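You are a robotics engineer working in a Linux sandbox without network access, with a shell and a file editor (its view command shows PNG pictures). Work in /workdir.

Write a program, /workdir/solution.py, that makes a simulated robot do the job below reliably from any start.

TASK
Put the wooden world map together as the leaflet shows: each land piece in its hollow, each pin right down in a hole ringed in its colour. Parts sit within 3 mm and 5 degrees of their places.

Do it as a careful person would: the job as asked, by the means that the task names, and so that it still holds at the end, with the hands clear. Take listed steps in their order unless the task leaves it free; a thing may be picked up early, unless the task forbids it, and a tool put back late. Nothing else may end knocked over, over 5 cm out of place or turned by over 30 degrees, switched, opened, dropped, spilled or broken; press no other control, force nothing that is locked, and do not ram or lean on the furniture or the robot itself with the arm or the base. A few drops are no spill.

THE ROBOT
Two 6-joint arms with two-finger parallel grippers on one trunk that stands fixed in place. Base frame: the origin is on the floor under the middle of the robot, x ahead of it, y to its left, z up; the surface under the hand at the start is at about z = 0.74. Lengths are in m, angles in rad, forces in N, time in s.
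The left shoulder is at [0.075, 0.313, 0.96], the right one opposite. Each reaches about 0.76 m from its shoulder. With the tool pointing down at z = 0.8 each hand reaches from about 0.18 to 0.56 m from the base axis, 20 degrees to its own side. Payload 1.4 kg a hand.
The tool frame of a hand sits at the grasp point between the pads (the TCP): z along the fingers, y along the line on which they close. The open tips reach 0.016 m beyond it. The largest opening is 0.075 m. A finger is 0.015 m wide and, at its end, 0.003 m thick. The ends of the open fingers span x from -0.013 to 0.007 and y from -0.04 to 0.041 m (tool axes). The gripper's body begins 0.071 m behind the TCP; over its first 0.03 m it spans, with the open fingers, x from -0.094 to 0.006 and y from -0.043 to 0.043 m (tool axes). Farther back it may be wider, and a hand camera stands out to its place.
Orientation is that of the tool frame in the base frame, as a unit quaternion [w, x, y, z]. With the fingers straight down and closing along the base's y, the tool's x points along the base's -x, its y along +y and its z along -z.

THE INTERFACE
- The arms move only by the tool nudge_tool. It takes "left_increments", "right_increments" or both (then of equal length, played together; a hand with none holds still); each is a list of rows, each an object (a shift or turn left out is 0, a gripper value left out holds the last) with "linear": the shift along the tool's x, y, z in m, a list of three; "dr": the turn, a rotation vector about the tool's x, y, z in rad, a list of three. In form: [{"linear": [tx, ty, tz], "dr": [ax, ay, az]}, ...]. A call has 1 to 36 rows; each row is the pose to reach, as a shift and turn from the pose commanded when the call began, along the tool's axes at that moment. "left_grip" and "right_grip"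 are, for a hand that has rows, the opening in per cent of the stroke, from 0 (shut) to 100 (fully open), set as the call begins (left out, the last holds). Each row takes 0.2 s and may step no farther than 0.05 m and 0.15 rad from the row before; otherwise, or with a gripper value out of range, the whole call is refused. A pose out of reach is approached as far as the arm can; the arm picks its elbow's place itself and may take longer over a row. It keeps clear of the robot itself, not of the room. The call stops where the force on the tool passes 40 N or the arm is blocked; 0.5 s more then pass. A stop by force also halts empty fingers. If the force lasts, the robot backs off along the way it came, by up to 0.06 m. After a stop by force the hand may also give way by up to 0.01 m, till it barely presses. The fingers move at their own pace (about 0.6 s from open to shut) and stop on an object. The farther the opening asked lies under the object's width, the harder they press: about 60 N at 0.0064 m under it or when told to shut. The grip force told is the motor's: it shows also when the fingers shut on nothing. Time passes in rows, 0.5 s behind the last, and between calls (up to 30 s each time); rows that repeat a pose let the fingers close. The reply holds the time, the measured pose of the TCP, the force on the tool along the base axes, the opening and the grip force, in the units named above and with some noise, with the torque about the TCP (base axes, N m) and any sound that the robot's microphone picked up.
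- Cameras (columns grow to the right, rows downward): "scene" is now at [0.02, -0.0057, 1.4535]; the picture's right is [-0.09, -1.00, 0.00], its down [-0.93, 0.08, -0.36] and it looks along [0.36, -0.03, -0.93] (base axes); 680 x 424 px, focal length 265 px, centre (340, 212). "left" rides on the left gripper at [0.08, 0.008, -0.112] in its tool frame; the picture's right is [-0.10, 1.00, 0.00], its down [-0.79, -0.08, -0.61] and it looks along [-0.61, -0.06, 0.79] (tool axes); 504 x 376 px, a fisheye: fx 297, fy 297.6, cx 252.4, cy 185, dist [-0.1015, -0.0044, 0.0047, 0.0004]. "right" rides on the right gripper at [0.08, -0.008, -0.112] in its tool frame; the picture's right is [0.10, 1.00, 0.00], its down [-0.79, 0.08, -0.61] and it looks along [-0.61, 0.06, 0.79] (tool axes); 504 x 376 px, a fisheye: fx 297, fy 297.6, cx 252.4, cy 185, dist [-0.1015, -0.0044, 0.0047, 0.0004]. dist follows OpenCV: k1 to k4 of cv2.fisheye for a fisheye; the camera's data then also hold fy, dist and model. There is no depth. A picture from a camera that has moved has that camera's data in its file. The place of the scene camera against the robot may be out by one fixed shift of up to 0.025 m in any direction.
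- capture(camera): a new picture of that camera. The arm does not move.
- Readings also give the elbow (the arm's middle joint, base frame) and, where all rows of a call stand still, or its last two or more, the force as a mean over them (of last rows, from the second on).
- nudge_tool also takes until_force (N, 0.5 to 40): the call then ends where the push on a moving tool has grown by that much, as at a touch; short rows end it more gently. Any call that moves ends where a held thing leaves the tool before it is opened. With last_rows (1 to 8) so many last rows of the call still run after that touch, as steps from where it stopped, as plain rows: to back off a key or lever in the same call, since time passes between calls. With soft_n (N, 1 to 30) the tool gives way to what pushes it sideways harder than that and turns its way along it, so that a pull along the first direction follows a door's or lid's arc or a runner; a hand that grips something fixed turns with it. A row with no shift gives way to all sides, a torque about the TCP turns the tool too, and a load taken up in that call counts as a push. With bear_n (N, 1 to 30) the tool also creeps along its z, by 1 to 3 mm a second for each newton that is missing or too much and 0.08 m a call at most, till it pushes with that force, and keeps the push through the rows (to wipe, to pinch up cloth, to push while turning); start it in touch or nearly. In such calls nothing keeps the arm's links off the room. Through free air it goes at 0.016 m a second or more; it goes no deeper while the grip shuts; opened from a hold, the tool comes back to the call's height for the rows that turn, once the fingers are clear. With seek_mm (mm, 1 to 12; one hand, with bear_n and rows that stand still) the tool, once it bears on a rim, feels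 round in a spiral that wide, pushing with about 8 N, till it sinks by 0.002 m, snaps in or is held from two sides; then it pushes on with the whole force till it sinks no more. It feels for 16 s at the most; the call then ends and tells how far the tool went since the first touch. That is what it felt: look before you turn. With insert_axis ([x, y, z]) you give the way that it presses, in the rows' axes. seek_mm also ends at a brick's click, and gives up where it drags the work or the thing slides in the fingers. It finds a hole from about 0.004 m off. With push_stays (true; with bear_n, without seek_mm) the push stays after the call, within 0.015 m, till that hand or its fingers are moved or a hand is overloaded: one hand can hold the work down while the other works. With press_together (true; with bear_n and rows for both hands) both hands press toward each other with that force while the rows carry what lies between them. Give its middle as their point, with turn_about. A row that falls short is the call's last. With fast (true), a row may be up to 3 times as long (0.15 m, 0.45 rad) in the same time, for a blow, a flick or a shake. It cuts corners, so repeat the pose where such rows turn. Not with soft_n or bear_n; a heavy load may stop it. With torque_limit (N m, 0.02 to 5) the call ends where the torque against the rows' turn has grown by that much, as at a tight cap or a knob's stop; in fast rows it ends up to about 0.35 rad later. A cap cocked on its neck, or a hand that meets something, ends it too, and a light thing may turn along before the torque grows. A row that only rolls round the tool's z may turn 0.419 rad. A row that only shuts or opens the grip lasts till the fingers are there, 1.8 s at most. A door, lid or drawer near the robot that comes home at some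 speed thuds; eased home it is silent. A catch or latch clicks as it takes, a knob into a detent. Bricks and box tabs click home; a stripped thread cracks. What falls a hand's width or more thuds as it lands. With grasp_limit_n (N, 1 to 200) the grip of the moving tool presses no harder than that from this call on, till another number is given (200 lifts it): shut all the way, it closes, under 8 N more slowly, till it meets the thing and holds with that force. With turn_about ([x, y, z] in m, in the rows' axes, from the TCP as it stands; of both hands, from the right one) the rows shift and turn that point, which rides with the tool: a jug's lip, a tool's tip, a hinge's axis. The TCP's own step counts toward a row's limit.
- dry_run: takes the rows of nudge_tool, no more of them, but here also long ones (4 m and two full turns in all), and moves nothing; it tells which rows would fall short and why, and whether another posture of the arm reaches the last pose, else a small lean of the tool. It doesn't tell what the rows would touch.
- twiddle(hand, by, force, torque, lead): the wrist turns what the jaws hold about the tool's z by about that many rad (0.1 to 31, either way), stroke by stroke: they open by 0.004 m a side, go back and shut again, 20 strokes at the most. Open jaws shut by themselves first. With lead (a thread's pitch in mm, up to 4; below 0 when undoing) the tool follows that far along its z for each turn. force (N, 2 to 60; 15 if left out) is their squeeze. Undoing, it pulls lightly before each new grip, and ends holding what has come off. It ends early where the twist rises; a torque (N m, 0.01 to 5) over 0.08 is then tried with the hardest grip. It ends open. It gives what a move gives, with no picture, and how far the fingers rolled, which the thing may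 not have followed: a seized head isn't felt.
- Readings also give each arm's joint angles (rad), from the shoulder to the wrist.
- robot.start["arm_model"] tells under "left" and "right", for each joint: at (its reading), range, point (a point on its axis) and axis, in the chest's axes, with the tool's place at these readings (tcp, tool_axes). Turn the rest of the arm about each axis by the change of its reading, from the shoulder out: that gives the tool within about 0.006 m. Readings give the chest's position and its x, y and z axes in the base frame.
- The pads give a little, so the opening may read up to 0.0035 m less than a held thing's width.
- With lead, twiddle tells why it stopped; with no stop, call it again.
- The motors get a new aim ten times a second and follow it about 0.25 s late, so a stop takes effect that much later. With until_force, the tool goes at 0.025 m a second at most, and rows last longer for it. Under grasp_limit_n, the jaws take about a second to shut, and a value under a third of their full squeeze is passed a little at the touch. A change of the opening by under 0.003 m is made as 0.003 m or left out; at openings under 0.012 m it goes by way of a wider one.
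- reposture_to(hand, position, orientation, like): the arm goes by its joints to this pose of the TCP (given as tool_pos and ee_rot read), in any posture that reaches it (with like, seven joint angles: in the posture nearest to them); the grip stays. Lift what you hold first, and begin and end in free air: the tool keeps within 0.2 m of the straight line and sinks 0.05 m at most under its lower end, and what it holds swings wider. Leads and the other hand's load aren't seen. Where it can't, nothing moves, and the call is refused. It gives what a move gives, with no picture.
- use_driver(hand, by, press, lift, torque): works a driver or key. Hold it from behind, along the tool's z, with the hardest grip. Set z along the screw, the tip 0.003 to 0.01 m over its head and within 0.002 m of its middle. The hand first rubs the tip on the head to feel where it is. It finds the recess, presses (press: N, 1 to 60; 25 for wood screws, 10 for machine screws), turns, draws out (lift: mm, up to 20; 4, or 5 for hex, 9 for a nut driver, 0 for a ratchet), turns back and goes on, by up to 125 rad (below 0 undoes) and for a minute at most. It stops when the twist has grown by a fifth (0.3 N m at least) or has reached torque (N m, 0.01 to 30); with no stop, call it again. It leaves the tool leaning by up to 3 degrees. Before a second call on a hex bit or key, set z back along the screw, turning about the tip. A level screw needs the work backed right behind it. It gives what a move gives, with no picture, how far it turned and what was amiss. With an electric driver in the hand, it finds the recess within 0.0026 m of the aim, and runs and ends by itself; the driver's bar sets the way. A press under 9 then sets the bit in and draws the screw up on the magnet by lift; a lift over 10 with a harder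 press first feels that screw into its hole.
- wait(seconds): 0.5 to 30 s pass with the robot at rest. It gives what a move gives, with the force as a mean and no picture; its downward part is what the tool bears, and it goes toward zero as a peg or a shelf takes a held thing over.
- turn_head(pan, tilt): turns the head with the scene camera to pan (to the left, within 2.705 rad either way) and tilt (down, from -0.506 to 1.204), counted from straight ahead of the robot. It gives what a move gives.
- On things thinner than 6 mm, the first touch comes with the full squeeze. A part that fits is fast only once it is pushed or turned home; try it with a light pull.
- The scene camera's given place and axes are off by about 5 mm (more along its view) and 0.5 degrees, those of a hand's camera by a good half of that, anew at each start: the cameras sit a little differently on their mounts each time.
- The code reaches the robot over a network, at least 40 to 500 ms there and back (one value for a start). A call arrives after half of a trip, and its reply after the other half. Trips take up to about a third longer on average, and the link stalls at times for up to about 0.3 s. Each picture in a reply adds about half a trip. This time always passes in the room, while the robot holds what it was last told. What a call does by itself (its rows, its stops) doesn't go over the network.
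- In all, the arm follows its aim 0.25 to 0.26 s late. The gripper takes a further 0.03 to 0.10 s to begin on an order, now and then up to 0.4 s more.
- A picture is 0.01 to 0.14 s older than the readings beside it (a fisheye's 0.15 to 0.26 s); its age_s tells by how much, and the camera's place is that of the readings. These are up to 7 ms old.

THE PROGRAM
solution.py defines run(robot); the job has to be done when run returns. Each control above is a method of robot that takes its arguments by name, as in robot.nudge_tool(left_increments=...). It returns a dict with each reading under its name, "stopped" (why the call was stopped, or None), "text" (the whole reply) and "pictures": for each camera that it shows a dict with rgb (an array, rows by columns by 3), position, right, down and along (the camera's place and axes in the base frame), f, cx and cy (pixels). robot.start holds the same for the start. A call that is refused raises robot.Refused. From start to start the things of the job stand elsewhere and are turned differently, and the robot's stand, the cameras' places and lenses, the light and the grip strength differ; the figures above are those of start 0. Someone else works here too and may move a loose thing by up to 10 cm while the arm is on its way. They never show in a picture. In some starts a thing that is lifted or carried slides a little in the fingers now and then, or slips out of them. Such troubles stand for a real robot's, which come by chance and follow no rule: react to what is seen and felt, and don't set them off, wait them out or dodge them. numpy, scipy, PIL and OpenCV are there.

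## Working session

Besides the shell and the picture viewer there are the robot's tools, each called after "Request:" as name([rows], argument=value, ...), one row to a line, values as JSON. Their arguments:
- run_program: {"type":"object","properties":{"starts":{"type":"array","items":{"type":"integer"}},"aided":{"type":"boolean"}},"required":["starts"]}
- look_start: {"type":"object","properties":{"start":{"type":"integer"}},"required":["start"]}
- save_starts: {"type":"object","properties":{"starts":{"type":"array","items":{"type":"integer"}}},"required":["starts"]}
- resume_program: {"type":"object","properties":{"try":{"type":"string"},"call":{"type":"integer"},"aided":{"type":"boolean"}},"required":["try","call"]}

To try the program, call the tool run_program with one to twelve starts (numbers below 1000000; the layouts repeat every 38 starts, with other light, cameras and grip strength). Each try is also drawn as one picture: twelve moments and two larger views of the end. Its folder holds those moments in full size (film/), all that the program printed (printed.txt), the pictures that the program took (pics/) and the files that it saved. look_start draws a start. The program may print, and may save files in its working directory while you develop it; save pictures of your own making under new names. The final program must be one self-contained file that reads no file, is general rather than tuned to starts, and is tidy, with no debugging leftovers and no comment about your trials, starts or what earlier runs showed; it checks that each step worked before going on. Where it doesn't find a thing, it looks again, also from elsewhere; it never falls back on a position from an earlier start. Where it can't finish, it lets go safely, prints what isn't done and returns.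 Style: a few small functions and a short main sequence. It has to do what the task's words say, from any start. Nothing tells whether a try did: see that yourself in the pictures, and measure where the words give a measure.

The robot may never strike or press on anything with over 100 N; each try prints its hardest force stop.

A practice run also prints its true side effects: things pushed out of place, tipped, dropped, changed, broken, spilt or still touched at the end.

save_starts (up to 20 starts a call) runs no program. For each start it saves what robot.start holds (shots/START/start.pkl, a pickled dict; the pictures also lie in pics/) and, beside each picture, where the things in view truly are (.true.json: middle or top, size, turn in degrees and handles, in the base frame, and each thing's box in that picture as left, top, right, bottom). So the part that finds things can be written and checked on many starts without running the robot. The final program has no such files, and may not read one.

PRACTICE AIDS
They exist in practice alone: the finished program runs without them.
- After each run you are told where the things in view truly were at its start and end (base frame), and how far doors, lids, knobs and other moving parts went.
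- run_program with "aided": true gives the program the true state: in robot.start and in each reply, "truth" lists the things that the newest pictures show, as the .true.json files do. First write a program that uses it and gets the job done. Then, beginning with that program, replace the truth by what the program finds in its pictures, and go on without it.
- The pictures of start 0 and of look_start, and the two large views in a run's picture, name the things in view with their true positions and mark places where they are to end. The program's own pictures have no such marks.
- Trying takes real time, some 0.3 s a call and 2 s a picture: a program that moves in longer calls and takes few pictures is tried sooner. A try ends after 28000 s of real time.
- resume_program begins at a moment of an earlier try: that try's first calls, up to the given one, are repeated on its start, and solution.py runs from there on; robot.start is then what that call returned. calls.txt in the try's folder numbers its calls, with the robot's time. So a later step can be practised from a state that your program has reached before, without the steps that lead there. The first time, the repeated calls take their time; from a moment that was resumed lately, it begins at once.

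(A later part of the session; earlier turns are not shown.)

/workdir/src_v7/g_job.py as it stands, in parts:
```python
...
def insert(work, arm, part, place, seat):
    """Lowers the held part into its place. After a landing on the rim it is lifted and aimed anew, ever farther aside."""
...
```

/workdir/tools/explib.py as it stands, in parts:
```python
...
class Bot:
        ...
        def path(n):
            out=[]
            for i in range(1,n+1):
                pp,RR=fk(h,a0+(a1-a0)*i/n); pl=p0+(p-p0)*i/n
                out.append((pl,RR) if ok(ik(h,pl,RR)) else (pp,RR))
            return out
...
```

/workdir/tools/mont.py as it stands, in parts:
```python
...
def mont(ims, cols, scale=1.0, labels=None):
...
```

View /workdir/runs/054_start731/film.png

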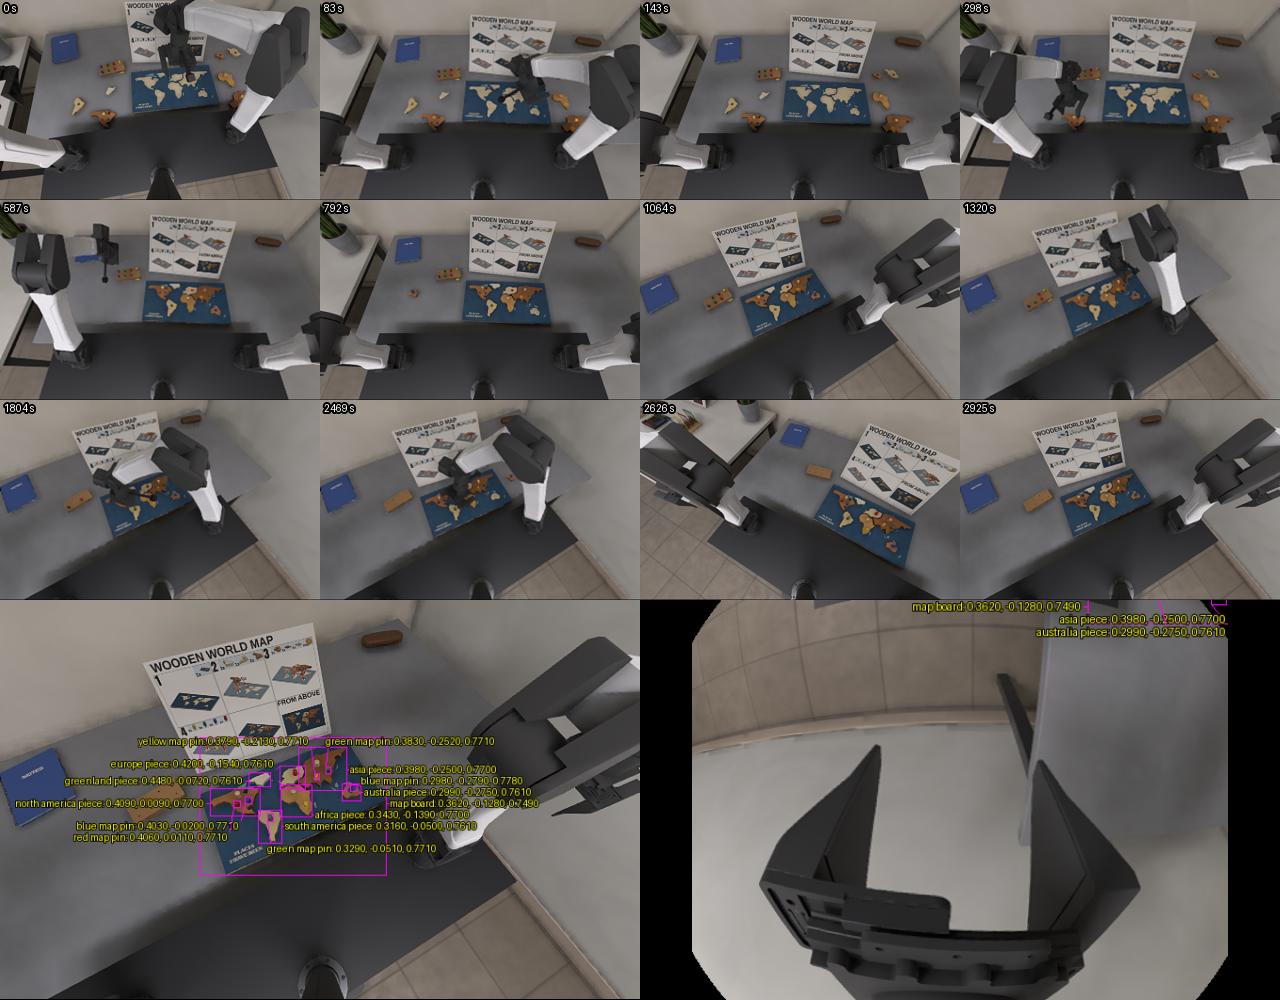

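```bash
cd /workdir && cp solution.py final_054.py && cp -r src src_v14 && cat src/f_work.py src/g_job.py
```

```text
# ---------------------------------------------------------------- the workplace

class Workplace:
    """The two arms, and what is known of the things on the table."""

    def __init__(self, robot):
        self.robot = robot
        self.arms = [Arm(robot, 'left', 1), Arm(robot, 'right', -1)]
        self.board, self.holder, self.leaflet = Board(), Slab('pin holder', **HOLDER), Leaflet()
        self.pieces = self.board.pieces
        self.holes = [hole for piece in self.pieces for hole in piece.holes]
        self.pins = [Pin(hole.colour) for hole in self.holes]
        self.unparked, self.head_error, self.head_doubt, self.not_table = list(self.arms), np.eye(4), 0.0, None
        self.chance = np.random.default_rng(0)
        for part in self.pieces + self.pins:
            part.holds = columns(ways_to_hold_pin() if part in self.pins else ways_to_hold_piece(part))

    def things(self, but=False):
        """Everything whose pose is known, but for a thing and what is in it."""
        things = [self.board, self.leaflet, self.holder, *self.pieces, *self.pins]
        return [thing for thing in things if thing.pose is not None and not thing.is_in(but)]

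    def time_is_up(self):
        return max(arm.time for arm in self.arms) > TIME_ALLOWED

    def part_in(self, place):
        return next((part for part in self.pieces + self.pins if part.within is place), None)

    def found_loose(self, thing, pose):
        """Notes where a thing lies. The holder looks the same either way round, so it is taken to have turned least."""
        turned_round = thing is self.holder and thing.pose is not None and pose[:2, 0] @ thing.pose[:2, 0] < 0
        thing.put(pose @ turn('z', np.pi * turned_round))

    def free_spots(self, part, toward, room):
        """Spots of bare table with some room round a part, first those on its way toward a point."""
        taken = [self.not_table] + [apply(thing.pose, thing.cloud[::7])[:, :2] for thing in self.things(but=part)]
        spots = np.mgrid[0.22:0.62:0.02, -0.6:0.61:0.02].reshape(2, -1).T
        spots = spots[KDTree(np.vstack(taken)).query(spots)[0] > norm(part.cloud).max() + room]
        return spots[np.argsort(norm(spots - part.pose[:2, 3]) + 1.5 * norm(spots - toward[:2]))]

    def stops(self, part, goal):
        """Places where a part can wait on its way: spots of bare table and, for a pin, free holes of the holder."""
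        chosen = []
        for spot in self.free_spots(part, goal.pose[:3, 3], 0.025):
            if len(chosen) < 20 and all(norm(spot - other) > 0.055 for other in chosen):
                chosen.append(spot)
        places = [Place('spot on the table', shift(*spot, TABLE + part.thick) @ turn('z', direction) @ part.under_top)
                  for spot in chosen for direction in np.radians(np.arange(0, 360, 45))]
        holes = self.holder.holes if isinstance(part, Pin) and self.holder.pose is not None else []
        return places + [hole for hole in holes if self.part_in(hole) is None]

    # ------------------------------------------------------------ moving about

    def bulk(self, arm, opening):
        """Points on a hand and on what it holds, each with the gap that it should keep."""
        points, gaps = hand_cloud(opening)
        load = [apply(inv(arm.tool) @ part.pose, part.cloud[::5]) for part in self.things() if part.is_in(arm)]
        points = np.vstack([points, *load])
        return points, np.pad(gaps, (0, len(points) - len(gaps)))

    def lift(self, arm, height):
        arm.rise(height, way_out(arm, height_map(self.things(but=arm)), height, self.bulk(arm, arm.opening)))

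    def travel(self, arm, goal, opening=None, margin=0.012):
        """Takes an arm to a pose clear of everything, with the other arm out of the way."""
        self.park(but=arm)
        self.unparked = [arm]
        cloud = self.bulk(arm, max(arm.opening, opening or 0))
        corners = free_path(arm, height_map(self.things(but=arm)), goal, cloud, margin)
        if corners is None:
            raise Setback('no free way for the %s arm' % arm.name)
        arm.follow(corners, 0.025 if self.part_in(arm) else 0.035, opening)

    def park(self, but=None):
        for arm in [arm for arm in self.unparked if arm is not but]:
            others, self.unparked = [other for other in self.unparked if other is not arm], []
            try:
                self.travel(arm, arm.tool_at(np.array([1.7 * arm.side, -0.15, 1.9, 1.3, 0, 0])), margin=0.04)
            except Setback:
                self.unparked = others + [arm]
                raise
            self.unparked = others

    def views_of(self, point, count, best_leans=LEANS):
        """Up to so many pictures of a point from a hand's camera, each from another side."""
        arms = [arm for arm in self.arms if self.part_in(arm)] or self.arms
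        arms = sorted(arms, key=lambda arm: norm(arm.base[:2, 3] - point[:2]))
        for leans, arm, swing in itertools.product((best_leans, LEANS), arms, (0, 1.2, -1.2, 0.6, -0.6)):
            poses = viewpoints(arm, height_map(self.things(but=arm)), [point], (0.22, 0.26, 0.3), [swing], leans, 0.035)
            if len(poses) and not self.time_is_up():
                self.travel(arm, poses[0], None if self.part_in(arm) else STROKE, margin=0.03)
                yield arm.look()
                count -= 1
                if not count:
                    return

    # ------------------------------------------------------------ getting the bearings

    def survey(self, pan=0.0):
        """Finds the board, the leaflet and the loose wooden parts roughly, in a picture from the head."""
        self.park()
        self.robot.turn_head(pan=pan, tilt=1.1)
        view = View(self.robot.capture(camera='scene')['pictures']['scene'])
        view.pose, view.grey = self.head_error @ view.pose, view.table_grey()
        seen = find_board(view, self.board, (0.4, 0), 0.3, np.radians(np.arange(0, 360, 4)), 0.01)
        if seen is None:
            raise Setback('the board is not to be seen')
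        if self.board.pose is None or norm(misfit(self.board, seen)).max() > self.head_doubt:
            self.board.put(levelled(seen))
        correction = self.board.pose @ inv(seen)
        view.pose, self.head_error, self.head_doubt = correction @ view.pose, correction @ self.head_error, 0.015
        self.leaflet.put(find_leaflet(view, self.leaflet, self.board))
        plate = Thing('base plate', np.eye(4))
        plate.cloud = at_height(filled(BASE_PLATE, 0.003), PLATE_TOP)
        loose = [slab for slab in [*self.pieces, self.holder] if slab.within is None]
        for slab, pose in share_out(view, loose, [plate, self.board, self.leaflet]).items():
            self.found_loose(slab, pose)
        places, colours, _ = view.flatten((0.4, 0), (0.35, 0.8), TABLE, 0.01)
        grey = (norm(view.tints(colours)) < 0.1) & (abs(np.log(colours / view.grey + 0.01).mean(-1) + 0.2) < 0.5)
        covered = view.sample(cv2.dilate(view.hidden_by(self.things()), np.ones((5, 5))), view.project(places)) > 0
        self.not_table = places[~grey & ~covered][:, :2]
        note('survey', [(t.name[:5], t.pose[:2, 3].round(3).tolist()) for t in self.things()])
        return view

    def calibrate(self):
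        """Looks at the board from many postures, to learn its place and how far each arm is off its readings."""
        sightings = []
        for arm in self.arms:
            targets = apply(self.board.pose, np.array([[east, 0, BOARD_TOP] for east in (-0.13, 0, 0.13)]))
            poses = viewpoints(arm, height_map(self.things()), targets, (0.3, 0.23), (0, -0.7, 0.7, -1.4, 1.4),
                               (0.1, -0.15, 0.5), 0.045)
            joints, pictures, greys, visited = arm.joints_for(poses), [], [], [0]
            while len(visited) < 8:
                visited.append(norm((joints[:, None] - joints[visited]) * [1, 1, 1, 1, 1, 0.4]).min(1).argmax())
            for k in visited[:1] + sorted(visited[1:], key=lambda k: joints[k, 5]):
                self.travel(arm, poses[k], STROKE, margin=0.04)
                view = arm.look()
                pictures.append(view.rgb)
                greys.append(view.table_grey(self.things()))
                seen = find_board(view, self.board, self.board.pose[:2, 3], 0.07,
                                  heading(self.board.pose) + np.radians(np.arange(-9, 10, 3)), 0.08)
                if seen is not None:
                    sightings.append((arm, arm.joints, inv(view.pose) @ seen))
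                    self.explain(sightings)
            arm.find_mount(np.mean(pictures, 0))
            arm.grey = np.exp(np.log(greys).mean(0))
        self.head_doubt = 0.05
        enough = all(sum(sighting[0] is arm for sighting in sightings) >= 5 for arm in self.arms)
        if not enough or self.explain(sightings) > 3:
            raise Setback("the pictures of the board don't agree")

    def explain(self, sightings):
        """Fits the board's place and the arms' slack to the sightings; gives how much is left unexplained."""
        spread = np.tile([0.05] * 6 + [0.015] * 4, 2)
        start = np.concatenate([self.board.pose[:2, 3], [heading(self.board.pose)], *(arm.slack for arm in self.arms)])
        groups = [(arm, *map(np.array, zip(*(sighting[1:] for sighting in sightings if sighting[0] is arm))))
                  for arm in self.arms if any(sighting[0] is arm for sighting in sightings)]

        def misses(values):
            self.board.put(shift(*values[:2], TABLE) @ turn('z', values[2]))
            self.arms[0].slack, self.arms[1].slack = np.split(values[3:], 2)
            ahead = shift(0, -0.05, 0.2)
            off = [to_twist(inv(ahead) @ seen @ inv(self.board.pose) @ arm.tool_at(joints) @ arm.mount @ ahead)
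                   for arm, joints, seen in groups]
            return np.append(np.vstack(off) / ([0.001] * 3 + [0.005] * 3), values[3:] / spread)

        left = misses(least_squares(misses, start, loss='soft_l1', x_scale=0.01).x)
        if len(sightings) > 14: note('explain', np.sqrt(np.mean(left[:-len(spread)] ** 2)))
        return np.sqrt(np.mean(left[:-len(spread)] ** 2))

    # ------------------------------------------------------------ finding things with a hand's camera

    def refresh(self, view, thing, spread=None, least_share=0.55):
        """Corrects the pose of a thing, and first of what it is in, by a picture; tells whether it was there."""
        if not isinstance(thing, Thing):
            return True
        if not self.refresh(view, thing.within, least_share=0.25 if thing in self.pieces else least_share):
            return False
        if isinstance(thing, Place):
            return True
        pose, usual, spans = expectation(thing)
        if isinstance(thing, Pin):
            pose = find_pin(view, thing, pose, spread or usual, spans)
            seen = pose is not None
            if not seen: note('  refresh', thing.name, 'UNSEEN')
        else:
            hide = [part for part in self.things()
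                    if part is not thing and (part in self.pins or part.within in self.arms)]
            pose, share = fit_near(view, thing, pose, spread or usual, spans, hide)
            seen = share > least_share
        if seen:
            thing.put(pose, thing.within)
        return seen

    def check(self, view, part):
        """Measures how a part sits in the place that it was put in; tells whether it is in there."""
        part.offset = np.eye(4)
        if (self.check_pin if isinstance(part, Pin) else self.check_piece)(view, part, part.within):
            return True
        part.offset = np.eye(4)
        return False

    def check_piece(self, view, piece, hollow):
        if not self.refresh(view, piece, [0.002, 0.002, 0.003, 0.03, 0.03, 0.03, 0.2]):
            return False
        off = apparent(misfit(piece, hollow.pose), (piece.pose - view.pose)[:3, 3])
        note('CHECK', piece.name, misfit(piece, hollow.pose).mean(0) * 1000, 'app %.1f top %.1f' % (norm(off.mean(0)) * 1000, off[:, 2].max() * 1000), truth(piece))
        piece.offset[2, 3] = 0
        self.refresh(view, piece)
        piece.put(settled(piece), hollow)
        return norm(off.mean(0)) < 0.0021 and off[:, 2].max() < 0.0022

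    def check_pin(self, view, pin, hole):
        if hole not in self.holes:
            return self.refresh(view, pin)
        proud = pin_height(view, pin, hole) if self.refresh(view, hole) else None
        note('CHECK', pin.name, 'proud', proud and round(proud * 1000, 1), truth(pin))
        pin.offset = shift(z=proud or 0)
        return proud is not None

    def recognise(self, view, thing, point):
        """Searches a picture round a point for a thing, wherever and however it may lie there."""
        if thing is self.board:
            directions = heading(thing.pose) + np.radians(np.arange(-45, 46, 3))
            seen = find_board(view, thing, point[:2], 0.13, directions, 0.02)
            if seen is not None:
                thing.put(seen)
            return seen is not None
        at_holder = (thing in self.pins and self.holder.pose is not None
                     and norm(self.holder.pose[:2, 3] - point[:2]) < 0.1 and self.recognise(view, self.holder, point))
        if at_holder and thing.within in self.holder.holes:
            return True
        others = [other for other in self.things(but=thing) if other is not self.leaflet]
        sure = [other for other in others if other.is_in(self.board)] + [self.holder] * bool(at_holder)
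        hide = [other for other in [*self.pins, *self.holes] if other.pose is not None and other is not thing]
        pose = find_loose(view, thing, point, (height_map(others), height_map(sure)), hide * (thing in self.pins))
        if pose is None:
            return False
        self.found_loose(thing, pose)
        if norm(self.leaflet.cloud[:, :2] - (inv(self.leaflet.pose) @ pose)[:2, 3]).min() < 0.1:
            self.refresh(view, self.leaflet, least_share=0.75)
        if thing is self.holder:
            self.count_pins(view, thing)
        return True

    def count_pins(self, view, slab):
        """Notes which pin stands in which hole of the holder or of a piece. One found in a piece has to be pressed."""
        for hole in slab.holes:
            known = self.part_in(hole)
            if view.sample(view.blind, view.project(apply(hole.pose, self.pins[0].cloud))[None]).mean() > 0.3:
                continue
            if known is not None and slab is self.holder and not view.shows_colour(known, hole.pose):
                known.put(None)
            for pin in self.pins:
                missing = pin.pose is None and hole.colour in (pin.colour, None)
                if missing and self.part_in(hole) is None and view.shows_colour(pin, hole.pose):
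                    pin.put(hole.pose @ shift(z=0.002 if hole.colour else 0), hole)
        note('pins', [self.part_in(hole) and self.part_in(hole).colour for hole in slab.holes])
< truncated lines 262-355 >
...d(arm, shift(z=0.018) @ tool, 0.0045)
    descend(arm, tool, 0.0013)
    shut_on(arm, pin, width)
    pin.put(shift(*(tool - arm.tool)[:3, 3]) @ arm.tool @ inv(hold))


def lined_up(pin_in_hand):
    """A pin's pose in the tool frame once the pads have squared it and centred it between them."""
    axis, middle = pin_in_hand[:3, 2], (pin_in_hand @ shift(z=HEAD_LENGTH / 2))[:3, 3]
    return from_twist([*middle * [1, 0, 1], *np.cross(axis, axis * [1, 0, 1])]) @ shift(*-middle) @ pin_in_hand


def pose_for(work, arm, part, place):
    """The part's pose in a place, relative to that, which suits the way it is held."""
    holds, heights = (inv(part.offset)[None], np.array([arm.opening])), height_map(work.things(but=arm))
    for leeway in (0, 0.002, 0.004):
        tools, costs = grasp_costs(arm, heights, part, place.pose, holds, leeway)
        if np.isfinite(costs[0]):
            return inv(place.pose) @ tools[0] @ part.offset
    raise Setback("the %s can't be put into the %s as it is held" % (part.name, place.name))


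def compare(work, arm, part, place):
    """Measures the held part and its place in one picture; tells whether the place is still there.

    A pin, or a pale piece high in front of the leaflet, may not stand out; it is then taken to be held as before.
    """
    view = arm.look()
    seen = work.refresh(view, part) or isinstance(part, Pin) or work.refresh(view, part, [0.006] * 3 + [0.2] * 3)
    high_up = (part.pose - place.pose)[2, 3] > 0.018
    if arm.opening < 0.005 or not (seen or high_up or work.refresh(view, part, least_share=0.3)):
        raise Setback('the %s has slipped in the fingers' % part.name)
    return work.refresh(view, place)


def hover(work, arm, part, place):
    """Brings the held part over its place; gives the pose that it is to have in there."""
    for _ in range(3):
        seat = pose_for(work, arm, part, place)
        work.travel(arm, shift(z=place.depth + 0.02) @ place.pose @ seat @ inv(part.offset))
        if compare(work, arm, part, place):
            return seat
        if not (work.confirm if place in work.holes else work.locate)(place.within):
            break
    raise Setback('the %s is not to be seen' % place.name)


def lower(arm, part, target, heights, force=0.0):
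    """Takes the held part to each height above a target in turn, then bears straight down on it with a light force."""
    aims = arm.joints_for(shift(z=heights) @ target @ inv(part.offset))
    arm.go([*aims, aims[-1] + arm.lead(part.pose[:3, 3], [0, 0, -force])], 0.004)


def measure(work, arm, part, place, seat):
    """How far the held part is from its seat, along the base's axes."""
    if not compare(work, arm, part, place):
        raise Setback('the %s is not to be seen' % place.name)
    note('INSERT', part.name, misfit(part, place.pose @ seat).mean(0) * 1000, to_twist(inv(place.pose @ seat) @ part.pose)[3:] * 1000, ft(arm), truth(part))
    return misfit(part, place.pose @ seat).mean(0)


def spiral(attempt, size):
    """How far beside its place to aim a part: not at all at first, then ever farther and to all sides."""
    return size * np.sqrt(max(attempt - 1, 0)) * circle(13)[0][5 * attempt % 13]


def has_dropped_in(arm, piece, off):
    """Whether a held piece with this misfit is in its hollow, as deep as the fingertips beside it let it go."""
    tips = apply(inv(piece.offset), hand_cloud(arm.opening)[0])[:, 2].min()
    off = off - [0, 0, np.clip(SEA_LAYER - tips, 0, 0.001)]
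    ray = (piece.pose - arm.tool @ arm.mount)[:3, 3]
    return norm(apparent(off[None], ray))[0] < 0.002 and off[2] < HOLLOW_DEPTH - 0.0012


def fit_piece(work, arm, piece, hollow, seat):
    """Lowers the held piece into its hollow. After a landing on the rim it is lifted and aimed anew."""
    target = hollow.pose @ seat
    lower(arm, piece, target, [hollow.depth + 0.003])
    off = measure(work, arm, piece, hollow, seat)
    floor = np.clip(hollow.depth + 0.004 - off[2], -0.004, 0)
    for attempt in range(14):
        yaw = heading(inv(hollow.pose @ seat) @ piece.pose)
        target = shift(*0.8 * (spiral(attempt, 0.0004) - off[:2])) @ target @ turn('z', -0.8 * yaw)
        lower(arm, piece, target, (hollow.depth + 0.008, floor + hollow.depth - 0.001, floor - 0.008))
        off = measure(work, arm, piece, hollow, seat)
        if has_dropped_in(arm, piece, off):
            return
    raise Setback("%s doesn't go into its hollow" % piece.name)


def push_in(work, arm, pin, hole, height, forces):
    """Pushes the held pin down from a height; tells whether it may be let go, as it is in or its hole has moved.

    If it doesn't sink, it stands on the rim, and the rim's height tells how far from the camera it truly is.
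    """
    for force in forces:
        arm.push(pin.pose[:3, 3], height, [[0, 0, -force]] * 5)
        if not compare(work, arm, pin, hole):
            return True
        off = misfit(pin, hole.pose)[0]
        note('INSERT', pin.name, off * 1000, 'pushed', truth(pin))
        if norm(off[:2]) > 0.008 or off[2] < max(height - 0.002, 0.6 * hole.depth):
            return norm(off[:2]) < 0.008
    sunk, ray = hole.depth - off[2], (pin.pose - arm.tool @ arm.mount)[:3, 3]
    if abs(sunk) < 0.004:
        pin.put(shift(*sunk * ray * ray[2] / (ray @ ray)) @ pin.pose, arm)
    return sunk > 0.004 and norm(off[:2]) < 0.0025


def stick_pin(work, arm, pin, hole, seat):
    """Sets the held pin's point into a hole and pushes it in. After a landing on the rim it is aimed anew."""
    target, lean, forces = hole.pose @ seat, arm.tool[:2, 2], PIN_PUSHES if hole.colour else (2.0,)
    lower(arm, pin, target, [hole.depth + 0.003])
    off = measure(work, arm, pin, hole, seat)
    rim = hole.depth + np.clip(hole.depth + 0.003 - off[2], -0.007, 0.003)
    for attempt in range(14):
        aside = spiral(attempt, 0.0015)
        target = shift(*0.8 * (aside - 0.004 * lean * (lean @ lean) - off[:2])) @ target
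        lower(arm, pin, target, (hole.depth + 0.01, rim - 0.001, rim - 0.005), forces[0] / 6)
        off = measure(work, arm, pin, hole, seat)
        entered = off[2] < hole.depth + min(0.0004 * attempt - 0.002, 0) and norm(off[:2]) < 0.003 + norm(aside)
        if entered and push_in(work, arm, pin, hole, off[2], forces):
            return
        arm.rise(max(hole.depth - off[2], 0) + 0.01)
        if norm(off[:2]) > 0.008:
            lower(arm, pin, target, (hole.depth + 0.01, hole.depth + 0.003))
            off = measure(work, arm, pin, hole, seat)
    raise Setback("the %s doesn't go into the %s" % (pin.name, hole.name))


def let_go(arm, part, place=None):
    part.put(part.pose, place)
    arm.play([arm.joints] * 2)
    arm.grip(open_width(arm.opening))
    arm.rise(HOVER)


def take(work, part, goal):
    """Grasps a part in a way that suits its goal; gives the arm and the place to go to next."""
    heights = height_map(thing for thing in work.things() if thing is not part)
    arm, tool, width, place = first_leg(work.arms, heights, part, part.holds, goal, lambda: work.stops(part, goal))
    work.travel(arm, shift(z=HOVER) @ tool, open_width(width))
    (grasp_lying if isinstance(part, Pin) and part.within is None else grasp)(work, arm, part, tool, width)
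    part.put(part.pose, arm)
    return arm, place


def deliver(work, arm, part, place):
    work.lift(arm, 0.04)
    seat = hover(work, arm, part, place)
    if place.depth:
        (stick_pin if isinstance(part, Pin) else fit_piece)(work, arm, part, place, seat)
    else:
        arm.touch_down(place.pose @ seat @ inv(part.offset))


def carry(work, part, goal):
    """Takes a part one leg toward its goal. A pin that is part way in is pushed on, held so that it can't tilt."""
    part_way_in = isinstance(part, Pin) and part.within is goal
    arm, place = take(work, part, goal)
    if part_way_in and push_in(work, arm, part, goal, min(misfit(part, goal.pose)[0, 2], 0.009), PIN_PUSHES):
        place = goal
    else:
        deliver(work, arm, part, place)
    let_go(arm, part, place if place.depth else None)


def press_home(work, pin):
    """Presses on a pin's head with the shut fingertips, rocking them a little so that it settles upright."""
    pin.put(settled(pin), pin.within)
    heights = height_map(work.things(but=pin))
    arm, tool, *_ = first_leg(work.arms, heights, pin, columns(ways_to_press()), pin.within)
    work.travel(arm, shift(z=0.03) @ tool, 0.0)
    before = pin.pose
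    if work.refresh(arm.look(), pin.within):
        descend(arm, shift(*(pin.pose - before)[:3, 3] + [0, 0, 0.004]) @ tool, 0.0013)
        rocking = 7 * np.array([[0, 0], *circle(5)[0], [1, 0], [0, 0]])
        force = min(PIN_PUSHES) if sits_in(pin, pin.within) else max(PIN_PUSHES)
        way = 0.007 + min(pin.offset[2, 3], NEARLY_DOWN)
        arm.push(pin.pose[:3, 3] + [0, 0, HEAD_LENGTH], way, at_height(rocking, -force))
        arm.rise(0.03)


def verify(work, part):
    if part.within is not None and not work.confirm(part):
        raise Setback("the %s doesn't sit right" % part.name)


def advance(work, part, goal):
    """Does the next things that bring a part nearer to its goal, and looks whether they worked.

    Every pin is pressed home. One that seems to stand high is looked at first, as it may stand beside its hole.
    """
    if part.within is not goal:
        carry(work, part, goal)
        if part.within in work.holes and part.offset[2, 3] > NEARLY_DOWN:
            verify(work, part)
    if part.within in work.holes and part.offset[2, 3] > NEARLY_DOWN:
        carry(work, part, goal)
    if part.within in work.holes:
        press_home(work, part)
    verify(work, part)


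def put_aside(work, arm, part):
    """Sets a part down, as it is held, on a free spot of the table in easy reach."""
    spots = work.free_spots(part, np.array([0.4, 0.4 * arm.side]), 0.04)
    down = shift(*spots.T, TABLE - apply(part.pose, part.cloud)[:, 2].min())[:, None]
    tools = (down @ turn('z', [0, 0.8, -0.8, 1.6, -1.6]) @ shift(*-part.pose[:2, 3]) @ arm.tool).reshape(-1, 4, 4)
    tools = tools[np.isfinite(posture_cost(arm, tools))]
    tools = tools[clearance(height_map(work.things(but=arm)), tools, hand_cloud(open_width(arm.opening))) > -0.006]
    if not len(tools):
        raise Setback('there is no room to put the %s down' % part.name)
    work.travel(arm, shift(z=0.04) @ tools[0])
    arm.touch_down(tools[0])
    let_go(arm, part)


def free_hands(work):
    """After a setback: lifts the hands clear, and puts down what they still hold."""
    for arm in list(work.unparked):
        part = work.part_in(arm)
        if part is None:
            arm.grip(arm.opening + 0.006)
        work.lift(arm, max(TABLE + 0.1 - arm.tool[2, 3], 0))
        if part is not None and arm.opening > 0.005:
            put_aside(work, arm, part)
        elif part is not None:
            part.put(levelled(part.pose, TABLE + part.thick) @ part.under_top)


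def bring(work, part, goal):
    """Takes a part to its goal. After a setback it is looked for and taken up anew, maybe with another hold."""
    troubled = False
    for _ in range(8):
        try:
            if troubled or any(work.part_in(arm) for arm in work.arms):
                free_hands(work)
            if troubled and goal in work.holes and goal.is_in(work.board):
                work.confirm(goal.within)
            if work.time_is_up() or not goal.is_in(work.board):
                return
            if (troubled or part.within is None) and not work.locate(part):
                return
            if not sits_in(part, goal):
                advance(work, part, goal)
            if sits_in(part, goal):
                return
            troubled = False
        except Setback as setback:
            note('SETBACK', setback)
            part.holds[2] += work.chance.uniform(0, 0.7, len(part.holds[2]))
            troubled = True
    if isinstance(part, Pin) and part.within is None:
        part.put(None)


# ---------------------------------------------------------------- the job

def get_bearings(work):
    for pan in (0, 0.3, -0.3):
        try:
            work.survey(pan)
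            work.calibrate()
            work.survey()
            work.locate(work.holder)
            for pin in work.pins:
                if pin.pose is None:
                    work.locate(pin)
            return True
        except Setback as setback:
            print('Looking again:', setback)
    return False


def place_pieces(work):
    for piece in work.pieces:
        if piece.within is not piece.hollow:
            bring(work, piece, piece.hollow)
    return all(piece.within is piece.hollow for piece in work.pieces)


def place_pins(work):
    """Fills the holes farthest from the holder first, while no pins stand in the way of the leaning hand."""
    holes = [hole for hole in work.holes if hole.is_in(work.board)]
    source = work.board if work.holder.pose is None else work.holder
    done = []
    for hole in sorted(holes, key=lambda hole: -norm(hole.pose[:2, 3] - source.pose[:2, 3])):
        pins = [pin for pin in work.pins if pin.colour == hole.colour and pin.within not in done]
        pin = min(pins, key=lambda pin: (pin.within is not hole, pin.within in work.holes, pin.pose is None))
        if work.part_in(hole) in (None, pin) and not sits_in(pin, hole):
            bring(work, pin, hole)
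        if not hole.is_in(work.board):
            return
        done.append(hole)


def inspect(work):
    """Looks at every piece and its pins once more; what doesn't sit right counts as loose again."""
    for piece in work.pieces:
        if piece.within is piece.hollow:
            parts = [piece] + [pin for pin in work.pins if pin.is_in(piece)]
            for view in work.views_of(piece.pose[:3, 3], 1, SIDE_LOOK):
                parts = [part for part in parts if not work.check(view, part)]
                work.count_pins(view, piece)
            for part in parts:
                if part.is_in(work.board):
                    work.confirm(part)


def undone(work):
    loose = [piece.name for piece in work.pieces if piece.within is not piece.hollow]
    return loose + ['the %s pin of %s' % (hole.colour, hole.within.name) for hole in work.holes
                    if not any(sits_in(pin, hole) for pin in work.pins)]


def clear_off(work):
    """Puts down whatever is still held and takes both arms away from the map."""
    for _ in range(3):
        with contextlib.suppress(Setback):
            free_hands(work)
            work.park()
            return


def run(robot):
    work = Workplace(robot)
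    for attempt in range(4 if get_bearings(work) else 0):
        with contextlib.suppress(Setback):
            if place_pieces(work) or attempt:
                place_pins(work)
            free_hands(work)
            inspect(work)
            if not undone(work):
                break
    clear_off(work)
    print('Not done: ' + ', '.join(undone(work)) if undone(work) else 'The map is complete.')
```

Request:
save_starts(starts=[731,749,746])

```text
shots/731: start.pkl, pics/000_scene.true.json, pics/000_right.true.json, pics/000_left.true.json
shots/749: start.pkl, pics/000_scene.true.json, pics/000_right.true.json, pics/000_left.true.json
shots/746: start.pkl, pics/000_scene.true.json, pics/000_right.true.json, pics/000_left.true.json
```

```bash
cd /workdir && sed -n 258,304p src/f_work.py && sed -n 1,56p src/g_job.py; cat tools/t_again.py
```

```text
                if missing and self.part_in(hole) is None and view.shows_colour(pin, hole.pose):
                    pin.put(hole.pose @ shift(z=0.002 if hole.colour else 0), hole)
        note('pins', [self.part_in(hole) and self.part_in(hole).colour for hole in slab.holes])

    def places_to_look(self, thing):
        """Where a thing was last, then where the head sees it, then all over the table; each with its looks."""
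        last = None if thing.pose is None else thing.pose[:3, 3]
        if last is not None:
            yield last, 3
        if isinstance(thing, Pin):
            thing.put(None)
        for pan in (0, 0.5, -0.5):
            view = self.survey(pan)
            if isinstance(thing, Pin):
                found = view.matches(thing, (0.45, 0), (0.3, 0.7), TABLE, 8, self.things(but=thing))
                points = [pose[:3, 3] for score, pose in found if score > 0.1 and in_reach(pose)][:2]
                yield from ((point, 3) for point in points)
                if self.holder.pose is not None:
                    yield self.holder.pose[:3, 3], 2
            elif thing.pose is not None:
                yield thing.pose[:3, 3], 2
        sweep = at_height(np.mgrid[0.24:0.65:0.19, -0.63:0.64:0.18].reshape(2, -1).T, TABLE)
        for point in sweep if last is None else sorted(sweep, key=lambda point: norm(point - last)):
            yield point, 1

    def is_seen_in_place(self, part, looks):
        views = () if part.pose is None else self.views_of(part.pose[:3, 3], looks, SIDE_LOOK)
        return any(self.check(view, part) for view in views)

    def confirm(self, part):
        """Looks whether a part is still in its place, which may itself have been moved; if not, it counts as loose."""
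        if self.is_seen_in_place(part, 2):
            return True
        self.locate(self.board if part.is_in(self.board) else part.within.within)
        if self.is_seen_in_place(part, 3):
            return True
        part.put(part.pose)
        return False

    def locate(self, thing):
        """Finds a thing with a hand's camera; tells whether it did."""
        if isinstance(thing.within, Place) and self.confirm(thing):
            return True
        for point, looks in self.places_to_look(thing):
            if any(self.recognise(view, thing, point) for view in self.views_of(point, looks)):
                return True
        return False


# ---------------------------------------------------------------- handling the parts

def sight(work, arm, part, tool):
    """Looks at a part again; gives the tool's pose for the grasp, moved along. A pin gets lined up by the fingers."""
    before = part.pose
    if not work.refresh(arm.look(), part) or norm(misfit(part, before)[:, :2]).max() > 0.025:
        raise Setback('the %s is no longer where it was' % part.name)
    moved = part.pose @ inv(before) @ tool
    return shift(*(moved - tool)[:3, 3]) @ tool if isinstance(part, Pin) else moved


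def descend(arm, tool, within):
    arm.reach(tool, within)
    note('at', to_twist(inv(tool) @ arm.tool) * 1000, ft(arm))
    if norm(arm.tool[:3, 3] - tool[:3, 3]) > within + 0.003:
        raise Setback("the fingers of the %s hand don't get down" % arm.name)


def shut_on(arm, part, width):
    arm.grip(0)
    note('width %.1f %.1f' % (width * 1000, arm.opening * 1000))
    if not (2 * HEAD_RADIUS if isinstance(part, Pin) else width) - 0.005 < arm.opening < width + 0.003:
        arm.grip(open_width(width))
        raise Setback('the fingers missed the %s' % part.name)


def grasp(work, arm, part, tool, width):
    """Shuts the fingers on a piece or a standing pin, guided by the hand's camera."""
    tool = sight(work, arm, part, tool)
    descend(arm, shift(z=0.022) @ tool, 0.0045)
    descend(arm, sight(work, arm, part, tool), 0.0013)
    shut_on(arm, part, width)
    work.refresh(arm.look(), part.within if isinstance(part, Pin) else part)
    if isinstance(part, Pin):
        part.put(arm.tool @ lined_up(inv(arm.tool) @ part.pose))


def grasp_lying(work, arm, pin, tool, width):
    """Shuts the fingers on a lying pin. They first feel for the ground, whose height tells how far off the pin lies."""
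    hold = inv(pin.pose) @ tool
    tool = sight(work, arm, pin, tool)
    arm.touch_down(tool)
    felt = shift(z=(arm.tool - tool)[2, 3] + 0.0014)
    note('felt %.1f' % (felt[2, 3] * 1000))
    pin.put(felt @ pin.pose)
    arm.rise(HOVER)
    tool = sight(work, arm, pin, felt @ tool)
    descend(arm, shift(z=0.018) @ tool, 0.0045)
    descend(arm, tool, 0.0013)
    shut_on(arm, pin, width)
    pin.put(shift(*(tool - arm.tool)[:3, 3]) @ arm.tool @ inv(hold))


def lined_up(pin_in_hand):
"""t_again.py RUN UPTO [SRC]: follows a final-build run through its pictures (poses from their files); saves states.pkl"""
import sys,re,os; sys.path.insert(0,'/workdir/tools')
import lib
from lib import *
if len(sys.argv)>3:
    for _f in sorted(glob.glob('/workdir/%s/[a-z]_*.py'%sys.argv[3])): exec(compile(open(_f).read(),_f,'exec'),vars(lib))
    from lib import *
name=sys.argv[1]; start=pickle.load(open('/workdir/shots/%s/start.pkl'%name.split('start')[1],'rb'))
files=pics_of(name)[3:]; caps=[int(l.split()[0]) for l in open(f'/workdir/runs/{name}/calls.txt') if 'capture' in l]; assert len(files)==len(caps)
class Stop(BaseException): pass
W=[0]; STATES={}
class Mock:
    class Refused(Exception): pass
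    def __init__(s): s.start=start; s.pose={}; s.width={}; s.k=0
    def reply(s):
        r=dict(text='',stopped=None,time_s=0)
        for n,p in s.pose.items():
            r[n+'_tool_pos']=p[:3,3].tolist(); r[n+'_ee_rot']=np.roll(Rotation.from_matrix(p[:3,:3]).as_quat(),1).tolist(); r[n+'_width']=s.width[n]; r[n+'_joint angles']=[0]*7
        return r
    def nudge_tool(s,**k):
        for n in s.pose:
            rows=k.get(n+'_increments')
            if rows:
                s.pose[n]=s.pose[n]@from_twist(rows[-1]['linear']+rows[-1]['dr'])
                if n+'_grip' in k: s.width[n]=max(k[n+'_grip']*0.00075,W[0])
        return s.reply()
    def dry_run(s,**k): return dict(text='every row is in reach')
    def reposture_to(s,**k): return s.reply()
    turn_head=reposture_to
    def capture(s,camera):
        if s.k>=len(files) or caps[s.k]>int(sys.argv[2]) or camera not in files[s.k]: print('END at',caps[s.k-1],camera); raise Stop()
        s.k+=1; return dict(pictures={camera:load_pic(files[s.k-1])})
r=Mock(); w=Workplace(r)
for a in w.arms: r.pose[a.name]=forward(a.base,a.aim); r.width[a.name]=a.opening; a.mount0=a.mount
def snapshot():
    things,places=[w.board,w.holder,w.leaflet,*w.pieces,*w.pins],[*(p.hollow for p in w.pieces),*w.holes,*w.holder.holes,*w.arms,None]
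    return dict(things=[(t.offset,places.index(t.within)) for t in things],arms=[{k:v for k,v in vars(a).items() if k!='robot'} for a in w.arms],work=dict(head_error=w.head_error,head_doubt=w.head_doubt,not_table=w.not_table),unparked=[w.arms.index(a) for a in w.unparked],cameras={c:{a:b for a,b in p.items() if a!='rgb'} for c,p in start['pictures'].items()})
_look=Arm.look
def look(a):
    if r.k<len(files) and a.name in files[r.k]:
        a.joints=backward(a.base,View(load_pic(files[r.k])).pose@inv(a.mount0)); STATES[caps[r.k]]=snapshot()
    return _look(a)
Arm.look=look
_shut=lib.shut_on
WID={int(k):float(v)/1000 for k,v in (x.split(':') for x in os.environ.get('WID','').split())}
def shut(arm,part,width):
    W[0]=WID.get(caps[r.k-1],width-0.0016)
    try: _shut(arm,part,width)
    finally: W[0]=0
lib.shut_on=shut
_td=Arm.touch_down
def td(a,tool): _td(a,tool); a.go([a.joints_for(shift(z=-0.0014)@tool)],0.01)
Arm.touch_down=td
lib.ft=lambda a:''
lib.note=lambda *a:print('   [%d p%s t0]'%(caps[r.k-1],os.path.basename(files[r.k-1])[:3]),*a)
lib.Workplace=lambda robot:w
try: lib.run(r)
except Stop: pass
pickle.dump(STATES,open(f'/workdir/runs/{name}/states.pkl','wb'))
```

```bash
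cd /workdir && (time python tools/t_again.py 054_start731 9999 > v/r731.txt 2>&1); grep -n "SETBACK\|END at" v/r731.txt | cut -c1-160; wc -l v/r731.txt
```

```text
225:   [249 p290 t0] SETBACK the hole in Australia is not to be seen
709:END at 768 right
709 v/r731.txt
real	0m56.617s
user	0m55.573s
sys	0m0.823s
```

```bash
cd /workdir && sed -n 200,275p v/r731.txt | cut -c1-170
```

```text
   [228 p268 t0] INSERT Asia [ 0.47  0.32 -0.77] [-5.8  -3.03  0.32]  
   [233 p273 t0]   refresh board 0.96 [ 0.31  0.12  1.21  4.02 -2.1  -3.14] 
   [233 p273 t0]   refresh Asia 0.99 [-0.23  0.71 -0.63 -6.01 -2.89  0.24] 
   [233 p273 t0] CHECK Asia [ 0.72  0.21 -0.63] app 0.4 top 0.1 
   [233 p273 t0]   refresh board 0.96 [ 0.05 -0.2  -0.03  1.22  0.57 -1.74] 
   [233 p273 t0]   refresh Asia 0.99 [-0.12  0.32 -0.49  1.11  0.1   1.28] 
   [233 p273 t0] plan blue pin left to hole in Australia [ 0.3  -0.28] cost 1.67 hold 4 lean 0.60 leeway 0.0
   [236 p277 t0]   refresh pin holder 1.00 [ 0.09 -0.45 -6.93  3.39 -7.94 10.63] 
   [236 p277 t0]   refresh blue pin 1.00 [ 0.94  0.19 -0.45 -0.66  1.04  0.01] 
   [236 p277 t0] at [ 0.01  0.    0.   -0.01  0.04  0.  ] 
   [238 p279 t0]   refresh pin holder 0.98 [ 0.96 -0.12  0.4   3.17  4.44 -0.89] 
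   [238 p279 t0]   refresh blue pin 1.00 [-0.77 -0.09  0.17  0.01  0.14 -0.  ] 
   [238 p279 t0] at [ 0.01  0.    0.   -0.01  0.04  0.  ] 
   [238 p279 t0] width 12.0 10.4
   [242 p283 t0]   refresh pin holder 1.00 [ 0.28  0.42  0.37  1.82 -0.95  0.77] 
   [245 p286 t0]   refresh blue pin 0.88 [ 0.01 -0.02  0.24 -0.26 -0.08  0.  ] 
   [245 p286 t0]   refresh board 0.77 [-1.09 -2.97 -2.05 -3.87 -6.94 -1.56] 
   [245 p286 t0]   refresh Australia 1.00 [-0.33  0.04  0.05  1.11  1.92 -2.05] 
   [247 p288 t0]   refresh blue pin 1.00 [ 0.03  0.01 -0.02 -0.21  0.21 -0.  ] 
   [247 p288 t0]   refresh board 0.72 [ 0.07 -1.33  0.57 -5.82 -2.22  3.93] 
   [247 p288 t0]   refresh Australia 1.00 [ -0.87   0.33  -0.4    2.19   2.45 -10.21] 
   [247 p288 t0] INSERT blue pin [0.36 0.95 9.24] [ 9.04 -8.11  9.06]  
   [249 p290 t0]   refresh blue pin 1.00 [ 0.02  0.01 -0.   -0.07  0.16  0.  ] 
   [249 p290 t0]   refresh board 0.76 [-2.07 -3.09 -0.63 -5.46 10.49  5.33] 
   [249 p290 t0]   refresh Australia 0.47 [ 0.24  1.69  0.82 -3.69 -4.72 -6.8 ] LOW
   [249 p290 t0] SETBACK the hole in Australia is not to be seen
   [263 p306 t0]   refresh board 0.90 [ 1.31 10.97  2.12 32.18 -4.72 -5.44] 
   [263 p306 t0]   refresh Australia 0.09 [ 0.67  0.35 -1.55 -2.73 -0.29 12.54] LOW
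   [265 p308 t0]   refresh board 0.85 [ -1.64  -2.21   3.85 -10.77  12.33   3.26] 
   [265 p308 t0]   refresh Australia 0.12 [ -1.24   1.13   2.51  26.66 -34.74  15.25] LOW
   [269 p312 t0]   refresh board 0.90 [  1.35   3.72  -1.14  20.48 -14.47  -7.42] 
   [269 p312 t0]   refresh Australia 0.16 [ -1.47  -0.12  -5.59 -87.95  -3.51 -54.55] LOW
   [271 p314 t0]   refresh board 0.86 [ -2.44  -2.55   3.69 -12.14  10.87   6.47] 
   [271 p314 t0]   refresh Australia 0.08 [ -0.72   0.1   -1.51  -6.8    6.36 -12.35] LOW
   [275 p319 t0]   refresh board 0.89 [  1.61  -6.6   -1.28 -13.71  -7.89  -2.85] 
   [275 p319 t0]   refresh Australia 0.04 [-0.15  0.48  0.46  3.47  0.48 -0.44] LOW
   [281 p325 t0]   refresh board 0.91 [ 1.54  5.04 -0.71  0.83  3.77 -3.39] 
   [281 p325 t0]   refresh Greenland 0.99 [ 0.45 -0.52 -0.51 -3.39  2.74  2.28] 
   [281 p325 t0] CHECK Greenland [-0.54 -0.42 -0.51] app 0.8 top -0.5 
   [281 p325 t0]   refresh board 0.93 [-0.01  0.   -0.01  0.06  0.02  0.01] 
   [281 p325 t0]   refresh Greenland 0.99 [ 0.33 -0.45 -0.05  4.26 -1.95 -0.91] 
   [281 p325 t0] pins []
   [283 p327 t0]   refresh board 0.85 [-4.4   2.56  1.13  4.57 17.22  8.1 ] 
   [283 p327 t0]   refresh South America 1.00 [-0.47  0.28 -1.11  1.44  0.97 -2.29] 
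   [283 p327 t0] CHECK South America [ 0.3   0.47 -1.09] app 0.8 top -0.6 
   [283 p327 t0]   refresh board 0.79 [ 0.37 -0.24  0.51 -0.14 -2.08 -1.22] 
   [283 p327 t0]   refresh South America 1.00 [ 0.64  0.42 -0.64 -0.7  -2.08  2.45] 
   [283 p327 t0] pins [None]
   [287 p332 t0]   refresh board 0.97 [  2.05  -2.04  -1.55  -0.52 -13.    -3.55] 
   [287 p332 t0]   refresh North America 1.00 [ 0.39  0.58 -0.5  -1.23 -0.49 -1.08] 
   [287 p332 t0] CHECK North America [ 0.56 -0.41 -0.51] app 0.3 top -0.1 
   [287 p332 t0]   refresh board 0.98 [-0.12 -0.05 -0.03  1.15 -0.66  2.18] 
   [287 p332 t0]   refresh North America 1.00 [ 0.06  0.14 -0.21  0.03  0.83 -0.7 ] 
   [287 p332 t0] pins [None, None]
   [290 p335 t0]   refresh board 0.98 [ 2.24  0.68 -0.69  3.37  1.35 -5.29] 
   [290 p335 t0]   refresh Europe 0.99 [ 0.83 -0.62  0.46 -0.28 -1.53  6.44] 
   [290 p335 t0] CHECK Europe [-0.69 -0.84  0.44] app 0.7 top 0.1 
   [290 p335 t0]   refresh board 0.99 [-0.08  0.08  0.04 -0.05 -0.35 -0.06] 
   [290 p335 t0]   refresh Europe 0.99 [-0.06  0.28  0.06 -0.64  0.99  1.42] 
   [290 p335 t0] pins [None]
   [292 p337 t0]   refresh board 0.94 [-1.31  2.24  1.97  1.27  4.83  0.46] 
   [292 p337 t0]   refresh Africa 1.00 [-1.51 -0.14 -1.36 -0.71  1.78  3.56] 
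   [292 p337 t0] CHECK Africa [-0.1   1.55 -1.35] app 0.7 top -0.4 
   [292 p337 t0]   refresh board 0.90 [ 0.61 -0.04  0.02  1.78  1.4   1.57] 
   [292 p337 t0]   refresh Africa 1.00 [-0.01  0.08 -0.77 -1.63 -4.27 -0.72] 
   [292 p337 t0] pins [None]
   [294 p339 t0]   refresh board 0.95 [  2.36  -2.32  -2.98  -2.16 -11.75   1.36] 
   [294 p339 t0]   refresh Asia 0.99 [-0.49  0.22 -0.2  -7.06 -5.19 -6.63] 
   [294 p339 t0] CHECK Asia [ 0.23  0.49 -0.19] app 0.5 top 0.3 
   [294 p339 t0]   refresh board 0.97 [ 0.1  -0.08 -0.03  0.86  0.34 -0.28] 
   [294 p339 t0]   refresh Asia 0.99 [-0.14  0.1  -0.12  2.5   1.12 -0.15] 
   [294 p339 t0] pins [None, None]
   [303 p349 t0] survey [('board', [0.357, -0.126]), ('leafl', [0.54, -0.124]), ('pin h', [0.521, 0.203]), ('Green', [0.441, -0.069]), ('South', [0.309, -0.049]), ('North
   [305 p351 t0]   candidate Australia level 0.740 score 0.70 share 0.87 gap -2.1 [399.32 400.39 737.95]
   [305 p351 t0]   candidate Australia level 0.740 score 0.53 share 0.87 gap -2.1 [399.32 400.36 737.96]
   [305 p351 t0]   candidate Australia level 0.761 score 0.66 share 0.87 gap -2.3 [399.4  400.46 737.85]
```

```bash
cd /workdir && cat tools/zoom.py | head -40; sed -n 225,275p runs/054_start731/calls.txt | cut -c1-140
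```

```text
"""zoom.py RUN from to [half] [scale]: crops round the fingertips"""
import cv2,numpy as np,glob,sys
sys.path.insert(0,'/workdir/tools'); from mont import mont
h=int(sys.argv[4]) if len(sys.argv)>4 else 60; sc=float(sys.argv[5]) if len(sys.argv)>5 else 2.5
fs=[f for f in sorted(glob.glob(f'/workdir/runs/{sys.argv[1]}/pics/*.png'),key=lambda f:int(f.split('/')[-1].split('_')[0])) if int(sys.argv[2])<=int(f.split('/')[-1].split('_')[0])<=int(sys.argv[3]) and 'scene' not in f]
cv2.imwrite('/workdir/v/m.png',mont([(255*(cv2.imread(f)[135-h:135+h,252-h:252+h]/255.)**0.65).astype('uint8') for f in fs],6,sc,[f.split('/')[-1][:-4] for f in fs]))
225 558.7 s nudge_tool
226 559.0 s capture
227 562.8 s nudge_tool
228 563.1 s capture
229 564.6 s nudge_tool
230 566.7 s nudge_tool
231 570.4 s nudge_tool
232 573.3 s nudge_tool
233 573.6 s capture
234 579.3 s nudge_tool
235 586.8 s nudge_tool
236 587.1 s capture
237 589.2 s nudge_tool
238 589.6 s capture
239 591.3 s nudge_tool
240 592.6 s nudge_tool
241 594.5 s nudge_tool
242 594.8 s capture
243 598.5 s nudge_tool
244 606.3 s nudge_tool
245 606.6 s capture
246 609.5 s nudge_tool
247 609.9 s capture
248 615.5 s nudge_tool
249 615.9 s capture
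250 620.6 s nudge_tool
251 628.7 s nudge_tool
252 631.6 s nudge_tool
253 634.1 s nudge_tool
254 635.4 s nudge_tool
255 636.6 s nudge_tool
256 637.9 s nudge_tool
257 639.8 s nudge_tool
258 643.5 s nudge_tool
259 648.8 s nudge_tool
260 650.9 s nudge_tool
261 656.2 s nudge_tool
262 658.5 s nudge_tool
263 658.8 s capture
264 665.6 s nudge_tool
265 665.9 s capture
266 670.7 s nudge_tool
267 671.0 s capture
268 675.1 s nudge_tool
269 675.5 s capture
270 681.8 s nudge_tool
271 682.2 s capture
272 687.1 s nudge_tool
273 695.6 s nudge_tool
274 699.7 s nudge_tool
275 700.0 s capture
```

```bash
cd /workdir && cat > tools/full.py <<'E'
"""full.py RUN scale cols idx...: montage of whole pictures"""
import cv2,glob,sys
sys.path.insert(0,'/workdir/tools'); from mont import mont
fs=[glob.glob(f'/workdir/runs/{sys.argv[1]}/pics/{int(k):03d}_*.png')[0] for k in sys.argv[4:]]
cv2.imwrite('/workdir/v/m.png',mont([cv2.resize((255*(cv2.imread(f)/255.)**0.7).astype('uint8'),(504,376)) for f in fs],int(sys.argv[3]),float(sys.argv[2]),[f.split('/')[-1][:-4] for f in fs]))
E
ls runs/054_start731/pics/*.png | sed 's/.*\///' | awk -F_ '$1>=283 && $1<=320' | tr '\n' ' '; python tools/full.py 054_start731 0.9 3 286 288 290 306 308 319
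```

```text
283_left.png 286_left.png 288_left.png 290_left.png 306_right.png 308_right.png 310_right.png 312_right.png 314_right.png 319_left.png 
```

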